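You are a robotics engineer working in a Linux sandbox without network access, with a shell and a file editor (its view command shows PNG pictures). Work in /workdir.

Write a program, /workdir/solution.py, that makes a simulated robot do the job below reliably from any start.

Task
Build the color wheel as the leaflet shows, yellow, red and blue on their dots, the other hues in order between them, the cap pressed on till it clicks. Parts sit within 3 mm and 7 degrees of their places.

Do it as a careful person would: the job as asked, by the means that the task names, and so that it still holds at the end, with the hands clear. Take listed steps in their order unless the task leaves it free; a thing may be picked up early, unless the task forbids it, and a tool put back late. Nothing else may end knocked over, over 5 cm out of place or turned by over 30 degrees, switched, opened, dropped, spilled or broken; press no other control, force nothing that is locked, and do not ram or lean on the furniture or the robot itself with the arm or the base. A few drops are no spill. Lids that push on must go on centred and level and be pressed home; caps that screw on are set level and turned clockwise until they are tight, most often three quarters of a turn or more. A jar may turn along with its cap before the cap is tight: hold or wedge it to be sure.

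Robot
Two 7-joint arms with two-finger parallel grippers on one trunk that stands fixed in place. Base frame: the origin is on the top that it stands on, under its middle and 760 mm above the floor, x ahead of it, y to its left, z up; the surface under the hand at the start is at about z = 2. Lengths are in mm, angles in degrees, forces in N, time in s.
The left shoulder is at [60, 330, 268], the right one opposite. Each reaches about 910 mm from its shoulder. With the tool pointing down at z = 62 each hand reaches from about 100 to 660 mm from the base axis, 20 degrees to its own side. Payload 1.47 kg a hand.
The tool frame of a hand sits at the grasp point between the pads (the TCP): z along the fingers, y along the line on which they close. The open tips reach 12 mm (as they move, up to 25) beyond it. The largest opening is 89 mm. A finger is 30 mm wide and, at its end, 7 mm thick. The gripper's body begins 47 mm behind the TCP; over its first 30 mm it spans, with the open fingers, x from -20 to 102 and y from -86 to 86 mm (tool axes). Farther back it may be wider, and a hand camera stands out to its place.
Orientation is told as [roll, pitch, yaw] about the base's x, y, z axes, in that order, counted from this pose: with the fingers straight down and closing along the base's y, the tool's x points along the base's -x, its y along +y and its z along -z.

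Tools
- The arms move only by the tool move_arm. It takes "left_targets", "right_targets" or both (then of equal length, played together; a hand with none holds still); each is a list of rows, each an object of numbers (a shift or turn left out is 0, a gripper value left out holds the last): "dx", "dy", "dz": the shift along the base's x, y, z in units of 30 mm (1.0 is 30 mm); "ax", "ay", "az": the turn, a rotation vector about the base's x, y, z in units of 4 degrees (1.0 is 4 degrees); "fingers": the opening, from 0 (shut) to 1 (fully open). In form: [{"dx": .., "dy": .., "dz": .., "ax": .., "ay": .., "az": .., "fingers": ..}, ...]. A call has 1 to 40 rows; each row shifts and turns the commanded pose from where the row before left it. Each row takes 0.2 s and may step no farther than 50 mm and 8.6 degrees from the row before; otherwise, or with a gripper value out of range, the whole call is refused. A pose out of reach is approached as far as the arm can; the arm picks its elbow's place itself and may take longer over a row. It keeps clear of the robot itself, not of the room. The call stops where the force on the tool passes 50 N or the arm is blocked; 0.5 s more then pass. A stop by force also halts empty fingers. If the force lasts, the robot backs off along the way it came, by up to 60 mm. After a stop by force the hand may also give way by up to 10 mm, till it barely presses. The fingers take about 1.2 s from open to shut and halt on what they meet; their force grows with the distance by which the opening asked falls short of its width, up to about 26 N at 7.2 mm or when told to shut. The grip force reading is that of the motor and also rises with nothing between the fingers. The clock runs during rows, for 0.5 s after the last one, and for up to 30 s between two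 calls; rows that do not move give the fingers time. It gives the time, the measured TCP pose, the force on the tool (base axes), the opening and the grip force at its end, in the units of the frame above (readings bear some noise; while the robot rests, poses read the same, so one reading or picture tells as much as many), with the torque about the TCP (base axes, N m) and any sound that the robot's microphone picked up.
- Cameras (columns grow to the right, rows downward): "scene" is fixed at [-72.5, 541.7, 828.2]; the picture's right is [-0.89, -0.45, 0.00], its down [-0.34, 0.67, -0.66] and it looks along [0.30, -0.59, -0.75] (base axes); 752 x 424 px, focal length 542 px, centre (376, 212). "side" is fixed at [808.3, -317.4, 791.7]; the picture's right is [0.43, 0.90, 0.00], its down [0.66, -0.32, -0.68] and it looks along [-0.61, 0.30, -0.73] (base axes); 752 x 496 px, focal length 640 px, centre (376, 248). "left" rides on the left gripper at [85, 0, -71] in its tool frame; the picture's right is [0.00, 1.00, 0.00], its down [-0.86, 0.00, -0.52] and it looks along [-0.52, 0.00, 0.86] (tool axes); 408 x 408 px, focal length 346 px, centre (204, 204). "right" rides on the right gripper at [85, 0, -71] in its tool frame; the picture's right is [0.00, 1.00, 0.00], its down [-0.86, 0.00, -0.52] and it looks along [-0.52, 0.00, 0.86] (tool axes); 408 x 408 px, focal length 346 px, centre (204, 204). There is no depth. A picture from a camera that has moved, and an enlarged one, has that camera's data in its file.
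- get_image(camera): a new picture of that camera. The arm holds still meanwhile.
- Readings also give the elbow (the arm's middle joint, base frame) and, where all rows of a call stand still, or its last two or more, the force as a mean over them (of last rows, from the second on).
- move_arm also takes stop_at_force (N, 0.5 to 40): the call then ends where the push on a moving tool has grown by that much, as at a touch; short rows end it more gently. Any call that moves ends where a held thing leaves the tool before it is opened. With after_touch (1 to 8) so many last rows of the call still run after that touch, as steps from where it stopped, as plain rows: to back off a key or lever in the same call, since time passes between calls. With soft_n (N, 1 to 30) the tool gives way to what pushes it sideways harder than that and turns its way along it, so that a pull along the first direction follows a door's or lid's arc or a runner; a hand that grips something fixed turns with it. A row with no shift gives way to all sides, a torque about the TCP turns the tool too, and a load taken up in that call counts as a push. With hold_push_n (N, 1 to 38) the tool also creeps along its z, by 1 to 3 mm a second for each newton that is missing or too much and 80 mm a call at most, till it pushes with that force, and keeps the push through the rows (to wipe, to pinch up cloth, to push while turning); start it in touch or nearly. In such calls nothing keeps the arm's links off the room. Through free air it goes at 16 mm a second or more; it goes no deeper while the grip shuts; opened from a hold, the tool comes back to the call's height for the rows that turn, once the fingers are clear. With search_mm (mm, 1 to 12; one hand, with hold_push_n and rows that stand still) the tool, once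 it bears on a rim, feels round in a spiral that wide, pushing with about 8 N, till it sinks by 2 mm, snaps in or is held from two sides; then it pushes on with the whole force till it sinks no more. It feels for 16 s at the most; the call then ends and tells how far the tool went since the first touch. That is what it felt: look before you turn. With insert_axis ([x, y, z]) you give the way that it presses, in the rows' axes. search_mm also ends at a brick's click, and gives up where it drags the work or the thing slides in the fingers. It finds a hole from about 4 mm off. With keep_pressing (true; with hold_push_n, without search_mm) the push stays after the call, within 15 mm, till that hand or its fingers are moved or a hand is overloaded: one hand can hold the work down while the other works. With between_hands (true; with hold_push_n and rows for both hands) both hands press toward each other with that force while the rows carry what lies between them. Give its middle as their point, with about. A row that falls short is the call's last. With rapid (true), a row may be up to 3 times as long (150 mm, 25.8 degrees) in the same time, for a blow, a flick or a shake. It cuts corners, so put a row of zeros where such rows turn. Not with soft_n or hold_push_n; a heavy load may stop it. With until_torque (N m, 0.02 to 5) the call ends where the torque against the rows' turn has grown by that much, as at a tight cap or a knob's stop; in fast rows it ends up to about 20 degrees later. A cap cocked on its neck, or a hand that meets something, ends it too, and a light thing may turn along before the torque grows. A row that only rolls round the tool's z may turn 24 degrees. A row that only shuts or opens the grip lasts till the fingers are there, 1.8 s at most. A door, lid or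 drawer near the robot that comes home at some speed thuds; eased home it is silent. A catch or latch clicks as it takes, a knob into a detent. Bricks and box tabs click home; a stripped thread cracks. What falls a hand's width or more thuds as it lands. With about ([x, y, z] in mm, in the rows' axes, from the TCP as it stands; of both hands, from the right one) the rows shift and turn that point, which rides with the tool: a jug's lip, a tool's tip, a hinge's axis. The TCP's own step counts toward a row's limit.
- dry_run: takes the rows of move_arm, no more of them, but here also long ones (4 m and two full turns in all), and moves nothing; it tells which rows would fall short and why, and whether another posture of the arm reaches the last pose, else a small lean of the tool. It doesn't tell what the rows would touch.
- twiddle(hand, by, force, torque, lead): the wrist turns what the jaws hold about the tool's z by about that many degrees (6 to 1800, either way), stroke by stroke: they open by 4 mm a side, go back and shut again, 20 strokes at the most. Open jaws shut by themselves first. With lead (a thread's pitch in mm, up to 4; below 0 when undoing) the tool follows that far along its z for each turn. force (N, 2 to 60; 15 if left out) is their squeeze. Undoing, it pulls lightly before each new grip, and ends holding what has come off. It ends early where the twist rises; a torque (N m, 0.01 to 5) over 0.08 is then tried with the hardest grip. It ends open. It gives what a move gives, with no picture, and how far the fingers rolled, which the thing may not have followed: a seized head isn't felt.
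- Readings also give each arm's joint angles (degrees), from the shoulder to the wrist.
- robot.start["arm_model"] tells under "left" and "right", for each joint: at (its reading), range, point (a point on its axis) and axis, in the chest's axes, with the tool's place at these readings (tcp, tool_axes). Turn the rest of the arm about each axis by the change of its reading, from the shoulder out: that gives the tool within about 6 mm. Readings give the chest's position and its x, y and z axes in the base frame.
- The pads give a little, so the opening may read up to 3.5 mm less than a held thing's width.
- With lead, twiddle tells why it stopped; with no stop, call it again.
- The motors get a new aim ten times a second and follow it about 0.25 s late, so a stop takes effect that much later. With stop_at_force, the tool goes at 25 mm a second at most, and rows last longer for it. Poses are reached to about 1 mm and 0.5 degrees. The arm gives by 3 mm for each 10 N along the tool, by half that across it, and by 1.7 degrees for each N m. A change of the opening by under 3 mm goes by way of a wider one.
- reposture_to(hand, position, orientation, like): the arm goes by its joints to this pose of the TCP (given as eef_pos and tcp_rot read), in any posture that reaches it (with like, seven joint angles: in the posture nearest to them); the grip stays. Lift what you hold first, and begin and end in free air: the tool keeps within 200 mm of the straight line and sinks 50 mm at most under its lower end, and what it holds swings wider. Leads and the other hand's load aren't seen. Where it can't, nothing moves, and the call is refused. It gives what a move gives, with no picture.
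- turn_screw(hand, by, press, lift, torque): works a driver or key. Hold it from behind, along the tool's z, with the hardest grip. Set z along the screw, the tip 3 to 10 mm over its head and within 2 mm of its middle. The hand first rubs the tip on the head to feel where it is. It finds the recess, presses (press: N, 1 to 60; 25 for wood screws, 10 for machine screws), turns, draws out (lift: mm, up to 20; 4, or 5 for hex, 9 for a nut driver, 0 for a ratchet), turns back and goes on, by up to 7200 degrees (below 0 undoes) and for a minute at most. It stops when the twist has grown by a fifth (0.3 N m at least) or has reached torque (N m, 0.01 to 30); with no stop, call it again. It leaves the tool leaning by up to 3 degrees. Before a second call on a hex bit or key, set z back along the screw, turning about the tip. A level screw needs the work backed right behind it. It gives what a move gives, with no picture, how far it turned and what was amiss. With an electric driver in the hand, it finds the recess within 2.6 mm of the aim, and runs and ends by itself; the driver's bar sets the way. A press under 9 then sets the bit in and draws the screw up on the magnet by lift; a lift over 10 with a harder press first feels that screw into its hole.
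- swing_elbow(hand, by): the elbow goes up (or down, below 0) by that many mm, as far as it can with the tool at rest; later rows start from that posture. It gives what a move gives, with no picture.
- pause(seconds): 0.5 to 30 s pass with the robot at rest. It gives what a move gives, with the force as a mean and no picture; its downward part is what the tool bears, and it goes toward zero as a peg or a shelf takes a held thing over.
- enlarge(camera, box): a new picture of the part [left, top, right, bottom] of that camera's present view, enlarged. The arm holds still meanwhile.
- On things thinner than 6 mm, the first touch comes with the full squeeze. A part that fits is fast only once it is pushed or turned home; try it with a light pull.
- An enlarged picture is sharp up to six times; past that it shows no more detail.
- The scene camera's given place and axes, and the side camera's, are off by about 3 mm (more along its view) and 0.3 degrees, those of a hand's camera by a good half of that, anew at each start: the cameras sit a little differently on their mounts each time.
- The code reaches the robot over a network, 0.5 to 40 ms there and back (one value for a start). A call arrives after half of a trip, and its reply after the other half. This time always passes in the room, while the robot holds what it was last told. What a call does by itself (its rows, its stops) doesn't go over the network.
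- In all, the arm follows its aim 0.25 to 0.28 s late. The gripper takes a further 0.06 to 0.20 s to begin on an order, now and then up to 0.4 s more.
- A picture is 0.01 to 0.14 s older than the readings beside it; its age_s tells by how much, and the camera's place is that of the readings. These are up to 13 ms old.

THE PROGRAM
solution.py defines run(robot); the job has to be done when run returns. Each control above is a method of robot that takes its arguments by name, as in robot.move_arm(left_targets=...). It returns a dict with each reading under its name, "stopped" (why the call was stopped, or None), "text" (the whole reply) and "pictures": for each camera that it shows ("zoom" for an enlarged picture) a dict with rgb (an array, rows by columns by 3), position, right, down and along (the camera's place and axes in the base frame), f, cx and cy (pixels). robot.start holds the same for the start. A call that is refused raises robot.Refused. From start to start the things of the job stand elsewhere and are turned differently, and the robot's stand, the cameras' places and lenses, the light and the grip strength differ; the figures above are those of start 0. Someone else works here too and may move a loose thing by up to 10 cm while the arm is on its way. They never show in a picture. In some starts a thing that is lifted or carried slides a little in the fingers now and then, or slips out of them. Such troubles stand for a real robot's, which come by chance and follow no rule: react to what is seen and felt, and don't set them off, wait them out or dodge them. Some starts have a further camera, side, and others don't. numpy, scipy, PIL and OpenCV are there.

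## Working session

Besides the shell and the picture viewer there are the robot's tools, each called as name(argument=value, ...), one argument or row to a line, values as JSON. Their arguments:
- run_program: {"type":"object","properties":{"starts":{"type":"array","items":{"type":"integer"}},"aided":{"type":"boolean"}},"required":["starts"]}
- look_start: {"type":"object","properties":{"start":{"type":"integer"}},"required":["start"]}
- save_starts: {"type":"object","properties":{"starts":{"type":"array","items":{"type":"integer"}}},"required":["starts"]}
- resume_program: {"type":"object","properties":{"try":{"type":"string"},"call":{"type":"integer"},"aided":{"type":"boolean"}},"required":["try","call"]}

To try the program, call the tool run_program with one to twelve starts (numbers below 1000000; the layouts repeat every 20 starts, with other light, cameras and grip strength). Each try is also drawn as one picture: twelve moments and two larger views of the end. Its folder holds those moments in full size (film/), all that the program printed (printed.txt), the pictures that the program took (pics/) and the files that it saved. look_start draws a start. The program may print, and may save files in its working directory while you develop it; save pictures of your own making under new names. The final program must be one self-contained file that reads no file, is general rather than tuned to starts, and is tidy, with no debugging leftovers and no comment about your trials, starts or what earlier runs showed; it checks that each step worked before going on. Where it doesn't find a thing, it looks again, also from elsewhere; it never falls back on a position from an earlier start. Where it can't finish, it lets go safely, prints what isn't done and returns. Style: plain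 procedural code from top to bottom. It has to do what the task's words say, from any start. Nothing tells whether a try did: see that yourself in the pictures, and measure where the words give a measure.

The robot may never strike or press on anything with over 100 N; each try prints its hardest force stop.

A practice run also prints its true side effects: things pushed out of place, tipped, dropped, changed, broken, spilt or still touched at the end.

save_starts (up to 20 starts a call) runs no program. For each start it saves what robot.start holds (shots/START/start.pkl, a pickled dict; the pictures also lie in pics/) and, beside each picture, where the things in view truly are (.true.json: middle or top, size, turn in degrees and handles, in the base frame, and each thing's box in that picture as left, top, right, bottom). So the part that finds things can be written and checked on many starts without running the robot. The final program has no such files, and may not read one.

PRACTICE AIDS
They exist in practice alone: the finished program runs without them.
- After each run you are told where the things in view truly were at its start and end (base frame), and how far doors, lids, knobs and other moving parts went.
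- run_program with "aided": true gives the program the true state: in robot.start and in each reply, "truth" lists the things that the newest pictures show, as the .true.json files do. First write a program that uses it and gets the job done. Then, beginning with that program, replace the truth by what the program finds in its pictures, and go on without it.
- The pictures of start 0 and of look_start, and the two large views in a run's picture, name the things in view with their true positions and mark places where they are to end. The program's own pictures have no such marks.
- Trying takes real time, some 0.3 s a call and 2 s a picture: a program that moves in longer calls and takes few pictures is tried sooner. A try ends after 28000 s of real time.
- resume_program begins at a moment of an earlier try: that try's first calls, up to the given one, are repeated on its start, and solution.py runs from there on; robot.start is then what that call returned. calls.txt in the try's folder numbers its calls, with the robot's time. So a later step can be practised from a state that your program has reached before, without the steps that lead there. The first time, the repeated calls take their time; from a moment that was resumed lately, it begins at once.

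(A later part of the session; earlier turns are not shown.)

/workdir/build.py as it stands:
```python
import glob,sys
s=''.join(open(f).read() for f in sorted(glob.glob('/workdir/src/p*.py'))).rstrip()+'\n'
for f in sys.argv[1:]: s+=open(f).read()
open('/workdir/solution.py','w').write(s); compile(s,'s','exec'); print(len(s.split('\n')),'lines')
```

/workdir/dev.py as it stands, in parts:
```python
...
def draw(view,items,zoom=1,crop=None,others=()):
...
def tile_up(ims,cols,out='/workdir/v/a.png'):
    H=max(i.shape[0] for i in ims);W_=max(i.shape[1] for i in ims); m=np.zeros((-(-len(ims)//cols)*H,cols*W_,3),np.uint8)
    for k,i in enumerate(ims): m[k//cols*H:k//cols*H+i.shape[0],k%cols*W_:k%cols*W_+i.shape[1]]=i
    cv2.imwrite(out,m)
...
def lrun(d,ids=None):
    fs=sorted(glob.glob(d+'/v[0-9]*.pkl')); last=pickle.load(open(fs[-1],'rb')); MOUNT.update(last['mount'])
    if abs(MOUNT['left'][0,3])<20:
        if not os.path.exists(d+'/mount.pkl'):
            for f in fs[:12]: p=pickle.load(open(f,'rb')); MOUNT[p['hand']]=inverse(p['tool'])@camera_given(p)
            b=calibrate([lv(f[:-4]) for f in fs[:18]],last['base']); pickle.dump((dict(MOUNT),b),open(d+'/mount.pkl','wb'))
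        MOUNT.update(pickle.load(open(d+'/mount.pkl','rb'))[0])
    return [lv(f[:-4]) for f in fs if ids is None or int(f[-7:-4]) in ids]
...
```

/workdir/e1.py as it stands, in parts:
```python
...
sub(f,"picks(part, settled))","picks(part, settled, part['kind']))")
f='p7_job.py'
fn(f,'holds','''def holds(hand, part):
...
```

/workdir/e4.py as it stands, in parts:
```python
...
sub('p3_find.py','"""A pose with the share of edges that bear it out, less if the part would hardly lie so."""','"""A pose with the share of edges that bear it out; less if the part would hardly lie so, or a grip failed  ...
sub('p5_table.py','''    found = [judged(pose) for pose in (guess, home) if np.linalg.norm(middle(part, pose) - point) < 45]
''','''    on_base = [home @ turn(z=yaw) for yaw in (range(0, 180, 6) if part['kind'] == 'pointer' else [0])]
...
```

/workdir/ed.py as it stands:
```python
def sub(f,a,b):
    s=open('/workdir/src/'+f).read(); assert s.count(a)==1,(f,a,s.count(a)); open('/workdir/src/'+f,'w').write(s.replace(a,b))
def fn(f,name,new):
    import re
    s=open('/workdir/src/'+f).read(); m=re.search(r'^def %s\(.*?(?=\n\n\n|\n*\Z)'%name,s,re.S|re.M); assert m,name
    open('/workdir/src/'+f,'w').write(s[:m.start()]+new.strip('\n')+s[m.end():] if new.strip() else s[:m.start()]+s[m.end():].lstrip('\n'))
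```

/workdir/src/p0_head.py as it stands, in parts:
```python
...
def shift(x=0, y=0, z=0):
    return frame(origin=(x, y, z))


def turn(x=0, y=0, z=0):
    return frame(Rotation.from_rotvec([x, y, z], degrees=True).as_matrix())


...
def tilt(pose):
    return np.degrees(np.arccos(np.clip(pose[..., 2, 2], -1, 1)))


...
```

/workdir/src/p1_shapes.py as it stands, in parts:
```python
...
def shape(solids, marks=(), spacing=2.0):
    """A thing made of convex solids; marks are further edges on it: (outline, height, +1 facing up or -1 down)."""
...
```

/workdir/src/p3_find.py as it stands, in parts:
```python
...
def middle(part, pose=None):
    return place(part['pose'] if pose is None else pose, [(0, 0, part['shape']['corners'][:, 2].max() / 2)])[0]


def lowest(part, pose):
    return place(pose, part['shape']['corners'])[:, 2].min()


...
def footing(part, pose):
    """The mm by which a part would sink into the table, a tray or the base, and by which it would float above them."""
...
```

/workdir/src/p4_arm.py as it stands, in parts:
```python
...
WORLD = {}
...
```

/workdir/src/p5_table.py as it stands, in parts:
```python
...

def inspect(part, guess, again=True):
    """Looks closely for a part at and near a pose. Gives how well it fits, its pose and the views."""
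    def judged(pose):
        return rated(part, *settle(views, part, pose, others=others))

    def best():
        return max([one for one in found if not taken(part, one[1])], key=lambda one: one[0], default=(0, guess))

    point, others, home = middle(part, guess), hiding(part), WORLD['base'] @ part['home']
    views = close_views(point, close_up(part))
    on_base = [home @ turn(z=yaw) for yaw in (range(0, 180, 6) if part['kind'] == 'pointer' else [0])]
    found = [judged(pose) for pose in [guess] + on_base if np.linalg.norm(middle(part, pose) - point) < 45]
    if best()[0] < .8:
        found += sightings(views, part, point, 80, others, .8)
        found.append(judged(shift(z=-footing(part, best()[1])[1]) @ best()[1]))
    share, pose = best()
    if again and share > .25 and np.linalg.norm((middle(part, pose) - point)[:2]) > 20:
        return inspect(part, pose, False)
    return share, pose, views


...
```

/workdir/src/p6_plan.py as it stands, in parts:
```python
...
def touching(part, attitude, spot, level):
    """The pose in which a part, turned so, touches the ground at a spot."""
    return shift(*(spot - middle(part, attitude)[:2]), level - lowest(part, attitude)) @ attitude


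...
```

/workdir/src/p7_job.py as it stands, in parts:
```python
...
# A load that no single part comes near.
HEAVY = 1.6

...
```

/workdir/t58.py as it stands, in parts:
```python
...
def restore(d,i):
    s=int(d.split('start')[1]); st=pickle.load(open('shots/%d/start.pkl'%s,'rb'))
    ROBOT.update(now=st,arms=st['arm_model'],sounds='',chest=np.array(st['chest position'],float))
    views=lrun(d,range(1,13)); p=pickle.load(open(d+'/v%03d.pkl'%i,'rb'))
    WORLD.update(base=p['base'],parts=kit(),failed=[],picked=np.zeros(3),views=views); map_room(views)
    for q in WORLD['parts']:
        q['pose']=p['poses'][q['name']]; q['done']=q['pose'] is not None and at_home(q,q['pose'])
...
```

```bash
cd /workdir && grep -v "] look\|support" runs/036_start14/log.txt | awk -F'[][ ]' '$2>=235 && $2<=345' | cut -c1-175 | head -24; grep -h "RIGDROP pointer" runs/036*/log.txt; grep "inspect pointer" runs/036_start0/log.txt | cut -c1-105 | awk 'NR%2==0' | head -8;  grep "inspect pointer" runs/036_start9/log.txt | cut -c1-105 | awk 'NR%2==0' | head -8; grep "inspect pointer 0.7\|dragged" runs/036_start5/log.txt | cut -c1-115 | uniq | head -8
python - <<'EOF'
import cv2,numpy as np,glob
ims=[]
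for s in (0,5,9,14,17):
    f=sorted(glob.glob('runs/036_start%d/film/*'%s))[-1]; im=cv2.imread(f); h,w=im.shape[:2]
    ims.append(cv2.resize(im[int(h*.3):int(h*.8),int(w*.22):int(w*.82)],(780,366),interpolation=cv2.INTER_CUBIC))
ims.append(ims[0]*0)
cv2.imwrite('v/a.png',np.vstack([np.hstack(ims[i:i+2]) for i in (0,2,4)]))
EOF
```

```text
[253 384] note_parts missing [] (57.8s)
[253 384] resurvey  (60.4s)
[265 432] inspect red tile 0.28 [250.9 -52.6  19.8] y-109.0 t0.0 mid [250.9 -52.6  32.3] v[65, 66] true [161.0, 90.0, 11.0] y102.0 t121 (3.2s)
[265 432] inspect red tile 0.28 [250.9 -52.6  19.8] y-109.0 t0.0 mid [250.9 -52.6  32.3] v[65, 66] true [161.0, 90.0, 11.0] y102.0 t121 (5.9s)
[271 440] inspect red tile 0.17 [236.4 -20.6  20.8] y-75.9 t3.7 mid [235.6 -20.6  33.3] v[67, 68] true [161.0, 90.0, 11.0] y102.0 t121 (2.4s)
[277 453] inspect red tile 0.29 [158.1  92.2   5.4] y164.6 t0.0 mid [158.1  92.2  17.9] v[69, 70] true [161.0, 90.0, 11.0] y102.0 t121 (2.2s)
[289 472] inspect red tile 0.71 [150.4  92.7  19.6] y-97.4 t121.1 mid [160.8  89.9  13.1] v[73, 74] true [161.0, 90.0, 11.0] y102.0 t121 (2.5s)
[289 472] locate red tile 161.0 mm 138.3 deg  (93.4s)
[289 472] plan red tile right PLATE lean 34 pitch 90 c[12. -0. 30.] rest [ 301.6 -178.3   12.1] y-161.0 t45.0 (3.0s)
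[301 499] take_hold True w30.1 
[302 501] weight -0.50 red tile [ 0.1 -0.3 -0.5] w30.1
[306 506] held v76 True w30.1 s[45 98] n4 moved [  0.7  -0.4   2.   -1.9 -16.2   1.2] off [ -81.8 -143.7   73.4   -2.5  -80.3  130.8]
[309 510] held v77 True w30.1 s[97] n2 moved [ 0.1 -0.1 -0.1 -0.1  0.   0.2] off [ -82.1 -143.7   26.2    3.   -61.6  142.5]
[311 511] held v78 True w30.1 s[97] n2 moved [ 0.  -0.  -0.1  0.  -0.  -0. ] off [ -82.4 -143.7   26.2    3.1  -61.6  142.5]
[313 512] held v79 True w30.1 s[96] n2 moved [ 0. -0. -0. -0. -0. -0.] off [ -82.4 -143.6   26.1    3.1  -61.6  142.5]
[315 513] held v80 True w30.1 s[97] n2 moved [ 0.  0. -0. -0. -0. -0.] off [ -82.3 -143.3   25.4    3.   -61.6  142.5]
[316 514] lower high 36.0 off [  6.4 -24.5  -0. ] F[0.  0.2 1.2] 
[319 518] put_aside [ 302.3 -177.9   47. ] y-161.4 t45.2 
[332 539] inspect red tile 0.61 [ 290.6 -165.5   22.3] y-165.5 t11.8 mid [ 288.1 -166.1   34.6] v[83, 84] true [288.0, -166.0, 35.0] y-165.0 t12 (2.6s)
[332 539] inspect red tile 0.61 [ 290.6 -165.5   22.3] y-165.5 t11.8 mid [ 288.1 -166.1   34.6] v[83, 84] true [288.0, -166.0, 35.0] y-165.0 t12 (5.2s)
[338 566] inspect red tile 0.08 [269.8 -15.3  19.7] y41.2 t0.0 mid [269.8 -15.3  32.2] v[85, 86] true [288.0, -166.0, 35.0] y-165.0 t12 (2.1s)
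[717 1210] RIGDROP pointer [ 267.4 -390.3   73.7] y6.5 t21.5
[760 1277] RIGDROP pointer [ 279.1 -449.7   76.2] y10.1 t31.0
[488 770] RIGDROP pointer [ 247.  -265.1   73. ] y0.8 t37.8
[540 852] RIGDROP pointer [ 242.7 -310.    72.9] y-5.4 t30.3
[731 1231] inspect pointer 0.22 [277.6 -36.1  20.5] y78.3 t0.0 mid [277.6 -36.1  25.9] v[173, 174]  (11.2
[743 1279] inspect pointer 0.41 [ 261.7 -364.1   14.3] y17.0 t3.7 mid [ 262.  -364.1   19.7] v[177, 178] 
[755 1307] inspect pointer 0.25 [ 150.3 -123.1   16.3] y156.6 t3.2 mid [ 150.2 -122.8   21.7] v[181, 182]
[824 1435] inspect pointer 0.36 [ 366.6 -267.4    3. ] y80.6 t7.3 mid [ 365.9 -267.1    8.3] v[202, 203] 
[830 1449] inspect pointer 0.39 [ 368.8 -268.8   14.4] y95.9 t7.1 mid [ 369.5 -269.    19.8] v[204, 205] 
[855 1501] inspect pointer 0.41 [ 364.8 -283.7    6.9] y83.2 t0.1 mid [ 364.8 -283.7   12.3] v[212, 213] 
[873 1542] inspect pointer 0.35 [ 366.2 -243.     3.6] y80.7 t6.7 mid [ 365.7 -242.8    9. ] v[218, 219] 
[885 1574] inspect pointer 0.45 [ 267.5 -368.4    9.8] y28.5 t0.1 mid [ 267.5 -368.4   15.2] v[222, 223] 
[555 872] inspect pointer 0.23 [277.6 -11.2  22. ] y102.5 t0.0 mid [277.6 -11.2  27.4] v[129, 130]  (11.2
[567 917] inspect pointer 0.30 [ 260.7 -464.4    9.8] y175.9 t0.0 mid [ 260.7 -464.4   15.2] v[133, 134] 
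[631 1033] inspect pointer 0.45 [ 236.8 -330.5    9.8] y159.5 t0.2 mid [ 236.8 -330.5   15.2] v[152, 153]
[662 1097] inspect pointer 0.43 [ 234.7 -329.8    9.8] y160.3 t0.0 mid [ 234.7 -329.8   15.2] v[162, 163]
[682 1137] inspect pointer 0.35 [ 363.9 -322.3    1.9] y77.5 t0.0 mid [ 363.9 -322.3    7.3] v[168, 169] 
[707 1189] inspect pointer 0.35 [ 264.3 -474.7    8. ] y172.4 t0.2 mid [ 264.3 -474.7   13.4] v[176, 177]
[713 1204] inspect pointer 0.32 [ 250.4 -472.8   11. ] y175.2 t0.0 mid [ 250.4 -472.8   16.4] v[178, 179]
[731 1241] inspect pointer 0.31 [ 227.2 -469.2    5.9] y167.8 t7.5 mid [ 227.  -468.5   11.2] v[184, 185]
[477 748] inspect pointer 0.78 [ 266.9 -348.    16.7] y0.1 t0.1 mid [ 266.9 -348.    22.1] v[104, 105]  (5.6s)
[593 989] inspect pointer 0.75 [ 229.  -259.6   11.9] y15.7 t6.4 mid [ 228.4 -259.6   17.2] v[135, 136]  (3.9s)
[599 1009] dragged None [0.4 0.7 0.3] [ 219.9 -288.    46.1] y30.0 t168.0
[614 1037] inspect pointer 0.74 [ 227.5 -261.6   12.1] y18.6 t5.9 mid [ 227.  -261.8   17.4] v[139, 140]  (4.1s)
[614 1037] inspect pointer 0.74 [ 227.5 -261.6   12.1] y18.6 t5.9 mid [ 227.  -261.8   17.4] v[139, 140]  (7.9s)
[620 1057] dragged None [ 1.   0.9 -0.5] [ 213.2 -286.1   47.7] y14.9 t168.2
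[635 1085] inspect pointer 0.76 [ 225.7 -265.7   11.5] y16.0 t6.4 mid [ 225.2 -266.1   16.8] v[143, 144]  (5.4s)
[635 1085] inspect pointer 0.76 [ 225.7 -265.7   11.5] y16.0 t6.4 mid [ 225.2 -266.1   16.8] v[143, 144]  (9.7s)
```

View /workdir/v/a.png

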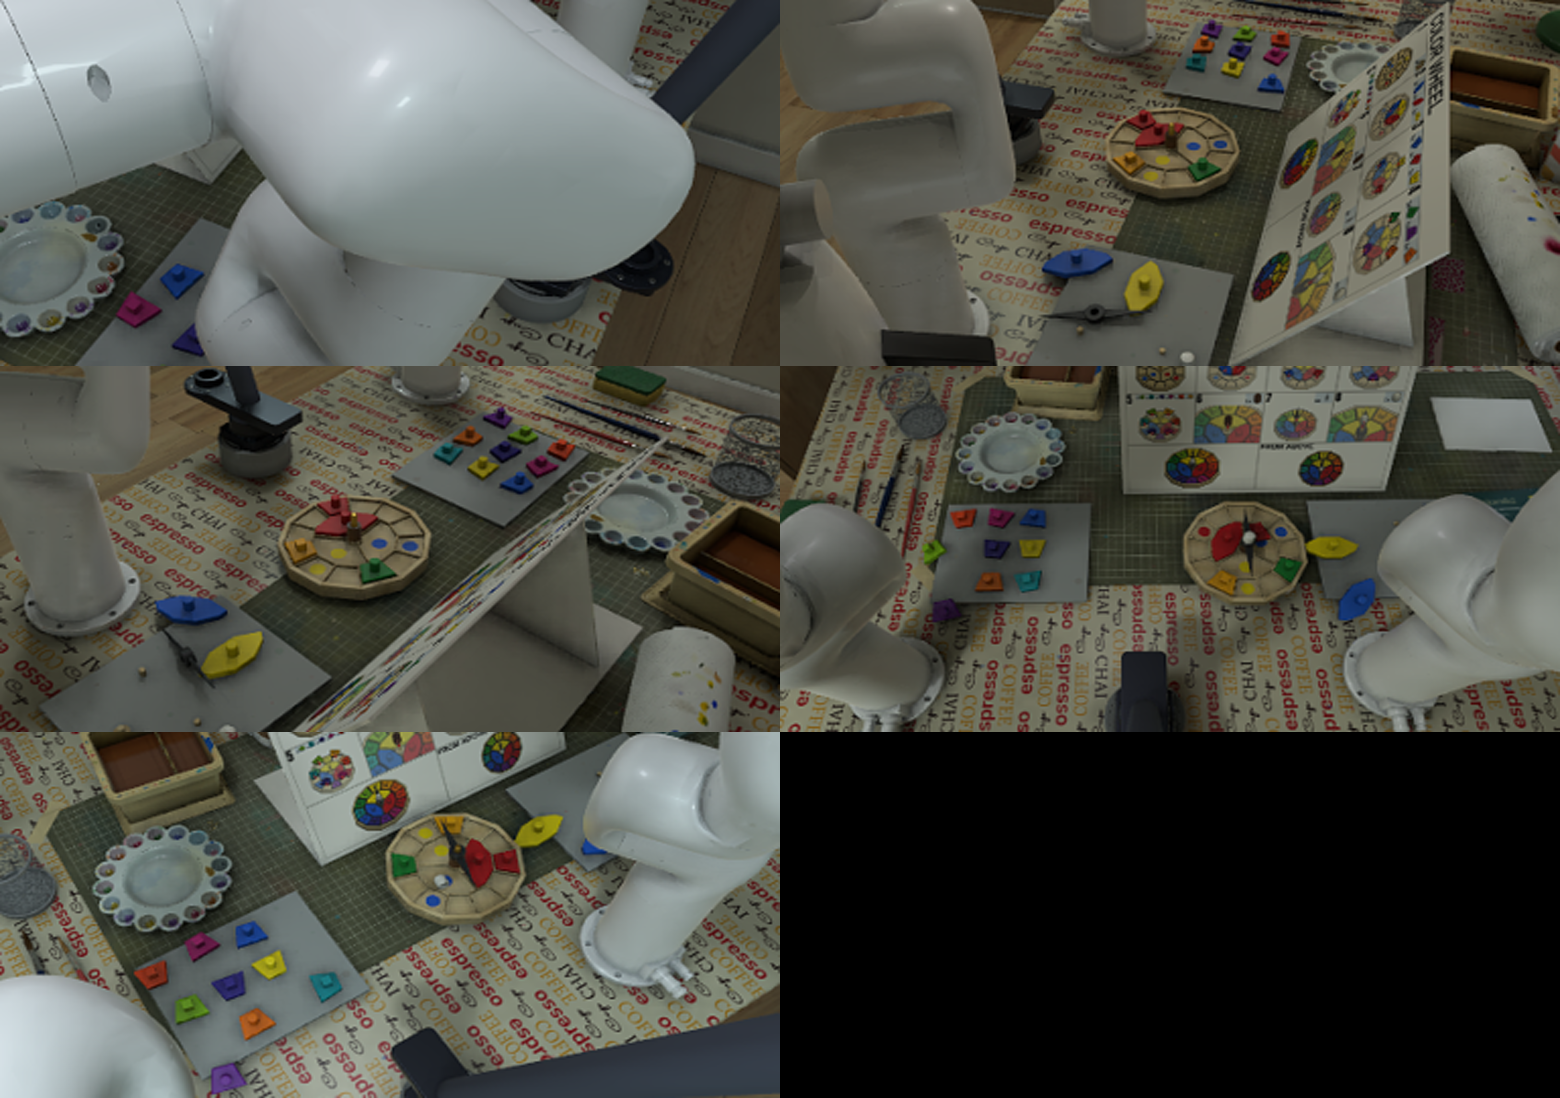

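```bash
cd /workdir && python - <<'EOF'
from ed import *
sub('p7_job.py',"HEAVY = 1.6","HEAVY = 1.7")
sub('p5_table.py',"""        found.append(judged(shift(z=-footing(part, best()[1])[1]) @ best()[1]))
""","""        grounded = shift(z=-footing(part, best()[1])[1]) @ best()[1]
        found += [judged(touching(part, grounded @ turn(x=roll) @ turn(z=dip), middle(part, grounded)[:2], lowest(part, grounded)))
                  for roll, dip in [(0, 0)] + [(90, -8), (90, 0), (90, 8)] * (part['kind'] == 'pointer')]
""")
EOF
cat > t65.py <<'EOF'
from t58 import *
import dev
for d,i,g in (('9',152,(236.8,-330.5,9.8,159.5)),('9',162,(234.7,-329.8,9.8,160.3)),('0',222,(267.5,-368.4,9.8,28.5)),('0',177,(261.7,-364,14,17))):
    d='runs/036_start'+d; restore(d,i); part=WORLD['parts'][-2]; vs=lrun(d,[i,i+1]); dev.close_views=lambda *a:vs
    s,p,_=inspect(part,shift(*g[:3])@turn(z=g[3]),False); print(d,i,round(s,2),middle(part,p),tilt(p))
    globals().setdefault('ims',[]).extend(draw(v,[(part['shape'],p)],crop=(middle(part,p),70,300)) for v in vs)
tile_up(ims,4)
EOF
OMP_NUM_THREADS=1 python t65.py; grep -v "] look\|support" runs/036_start17/log.txt | awk -F'[][ ]' '$2>=346 && $2<=484' | grep -v "lower\|held" | cut -c1-165 | uniq | head -24
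```

```text
runs/036_start9 152 0.45 [ 236.82 -330.49   15.24] 0.22269305909646955
runs/036_start9 162 0.42 [ 234.59 -329.83   15.2 ] 0.02748849050046911
runs/036_start0 222 0.45 [ 267.26 -368.49   15.22] 0.09243423052478526
runs/036_start0 177 0.5 [ 263.45 -365.24   21.2 ] 89.392648889005
[346 553] stands_home True 0.75 amber tile v[77, 78] [0.3 0.2] 
[346 553] install DONE amber tile (7.5s)
[353 564] inspect collar 0.60 [ 171.6 -550.8   10.6] y-86.4 t90.9 mid [ 160.1 -548.    10.4] v[79, 80]  (4.0s)
[359 588] inspect collar 0.57 [ 148.2 -545.    10.2] y63.3 t89.5 mid [ 159.7 -547.8   10.3] v[81, 82]  (5.2s)
[371 618] inspect collar 0.56 [ 148.2 -545.1   10.2] y-57.2 t89.6 mid [ 159.7 -547.9   10.3] v[85, 86]  (3.6s)
[371 618] inspect collar 0.56 [ 148.2 -545.1   10.2] y-57.2 t89.6 mid [ 159.7 -547.9   10.3] v[85, 86]  (8.8s)
[377 631] inspect collar 0.19 [ 108.3 -432.4    1.4] y5.5 t0.0 mid [ 108.3 -432.4   13.2] v[87, 88]  (4.8s)
[377 631] locate collar 371.1 mm 89.2 deg  (33.4s)
[377 631] plan collar right  lean 46 pitch 45 c[-14.   0.  20.] rest None (1.7s)
[378 640]    ! refused reposture_to it found no way there; nothing moved [ 152. -546.   99.] [-104.  -38.    0.  180.   59.   57. -133.]
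[383 648]    ! refused reposture_to it found no way there; nothing moved [ 189. -498.  116.] [ -93.  -43.    0.  178.   45.   66. -135.]
[383 648] travel right False to [ 152.  -546.    99.3] y-13.6 t134.1 at [239.9 -70.1 229.6] y-165.0 t180.0 q [  57.  -31.   -1.  145.   -1.   66. -139.] want [-104. 
[383 648] take_hold False w23.3 
[391 660] inspect collar 0.58 [ 171.5 -550.9   11.1] y86.0 t92.1 mid [ 160.  -548.1   10.7] v[89, 90]  (6.0s)
[397 684] inspect collar 0.56 [ 148.4 -545.2   10.2] y-72.2 t88.0 mid [ 159.8 -547.9   10.6] v[91, 92]  (4.9s)
[409 712] inspect collar 0.57 [ 171.6 -550.9   10.9] y30.5 t91.6 mid [ 160.1 -548.2   10.6] v[95, 96]  (5.2s)
[409 712] inspect collar 0.57 [ 171.6 -550.9   10.9] y30.5 t91.6 mid [ 160.1 -548.2   10.6] v[95, 96]  (8.8s)
[415 727] inspect collar 0.20 [ 109.1 -434.     1.9] y-12.7 t0.0 mid [ 109.1 -434.    13.7] v[97, 98]  (4.4s)
[415 727] locate collar 371.3 mm 88.1 deg  (32.4s)
[415 727] plan collar right  lean 28 pitch 60 c[15.  0. 18.] rest None (1.5s)
[423 745] take_hold True w15.6 
[424 746] weight 0.30 collar [0.  0.4 0.3] w15.6
[425 748] hover NONE gap [array([-30.3]), array([-22.3]), array([-14.3])] 
[439 765] put_aside [267.4   2.7  18.5] y-170.3 t88.8 
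```

View /workdir/v/a.png

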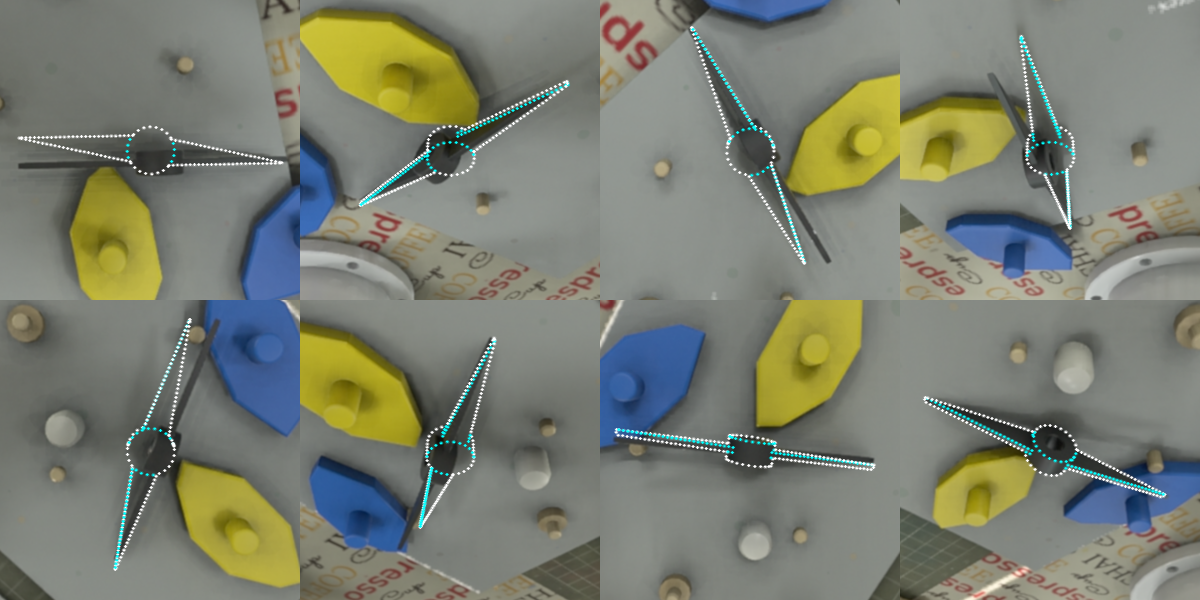

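```bash
cd /workdir && python - <<'EOF'
from ed import *
sub('p5_table.py',"""        grounded = shift(z=-footing(part, best()[1])[1]) @ best()[1]
        found += [judged(touching(part, grounded @ turn(x=roll) @ turn(z=dip), middle(part, grounded)[:2], lowest(part, grounded)))
                  for roll, dip in [(0, 0)] + [(90, -8), (90, 0), (90, 8)] * (part['kind'] == 'pointer')]
""","""        grounded = shift(z=-footing(part, best()[1])[1]) @ best()[1]
        on_edge = [grounded @ turn(z=yaw) @ turn(x=90) for yaw in (-7, -3, 0, 3, 7) if part['kind'] == 'pointer']
        found += [judged(touching(part, pose, middle(part, grounded)[:2], lowest(part, grounded))) for pose in [grounded] + on_edge]
""")
EOF
OMP_NUM_THREADS=1 python t65.py; python build.py dbg.py; cp -r src src_bak12; rm -rf runs/00[2-9]* runs/01[0-9]*; sync
```

```text
runs/036_start9 152 0.45 [ 236.82 -330.49   15.24] 0.22269305909646955
runs/036_start9 162 0.42 [ 234.59 -329.83   15.2 ] 0.02748849050046911
runs/036_start0 222 0.45 [ 267.26 -368.49   15.22] 0.09243423052478526
runs/036_start0 177 0.74 [ 263.59 -365.16   21.13] 90.91873004823142
1845 lines
```

```bash
cd /workdir && python - <<'EOF'
from ed import *
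sub('p5_table.py',"""        on_edge = [grounded @ turn(z=yaw) @ turn(x=90) for yaw in (-7, -3, 0, 3, 7) if part['kind'] == 'pointer']
        found += [judged(touching(part, pose, middle(part, grounded)[:2], lowest(part, grounded))) for pose in [grounded] + on_edge]
""","""        found += [judged(pose) for pose in [grounded] + (on_edge(part, grounded) if part['kind'] == 'pointer' else [])]
""")
sub('p5_table.py',"def inspect(part, guess, again=True):",'''def on_edge(part, flat):
    """Poses in which the pointer stands on its edge and has a tip in common with this flat one."""
    swung = [flat @ shift(tip) @ turn(z=yaw) @ shift(-tip) for tip in (-61, 61) for yaw in (-6, -3, 3, 6)]
    return [touching(part, pose @ turn(x=90), middle(part, pose)[:2], lowest(part, flat)) for pose in [flat] + swung]


def inspect(part, guess, again=True):''')
EOF
OMP_NUM_THREADS=1 python t65.py; python build.py dbg.py; cp -r src/* src_bak12/; sync
```

```text
runs/036_start9 152 0.51 [ 236.28 -324.71   20.84] 90.88099898442943
runs/036_start9 162 0.63 [ 234.6  -324.54   21.06] 89.56374728223447
runs/036_start0 222 0.68 [ 263.39 -364.96   21.1 ] 89.37081125772896
runs/036_start0 177 0.5 [ 264.17 -365.99   22.09] 93.92818704983866
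1850 lines
```

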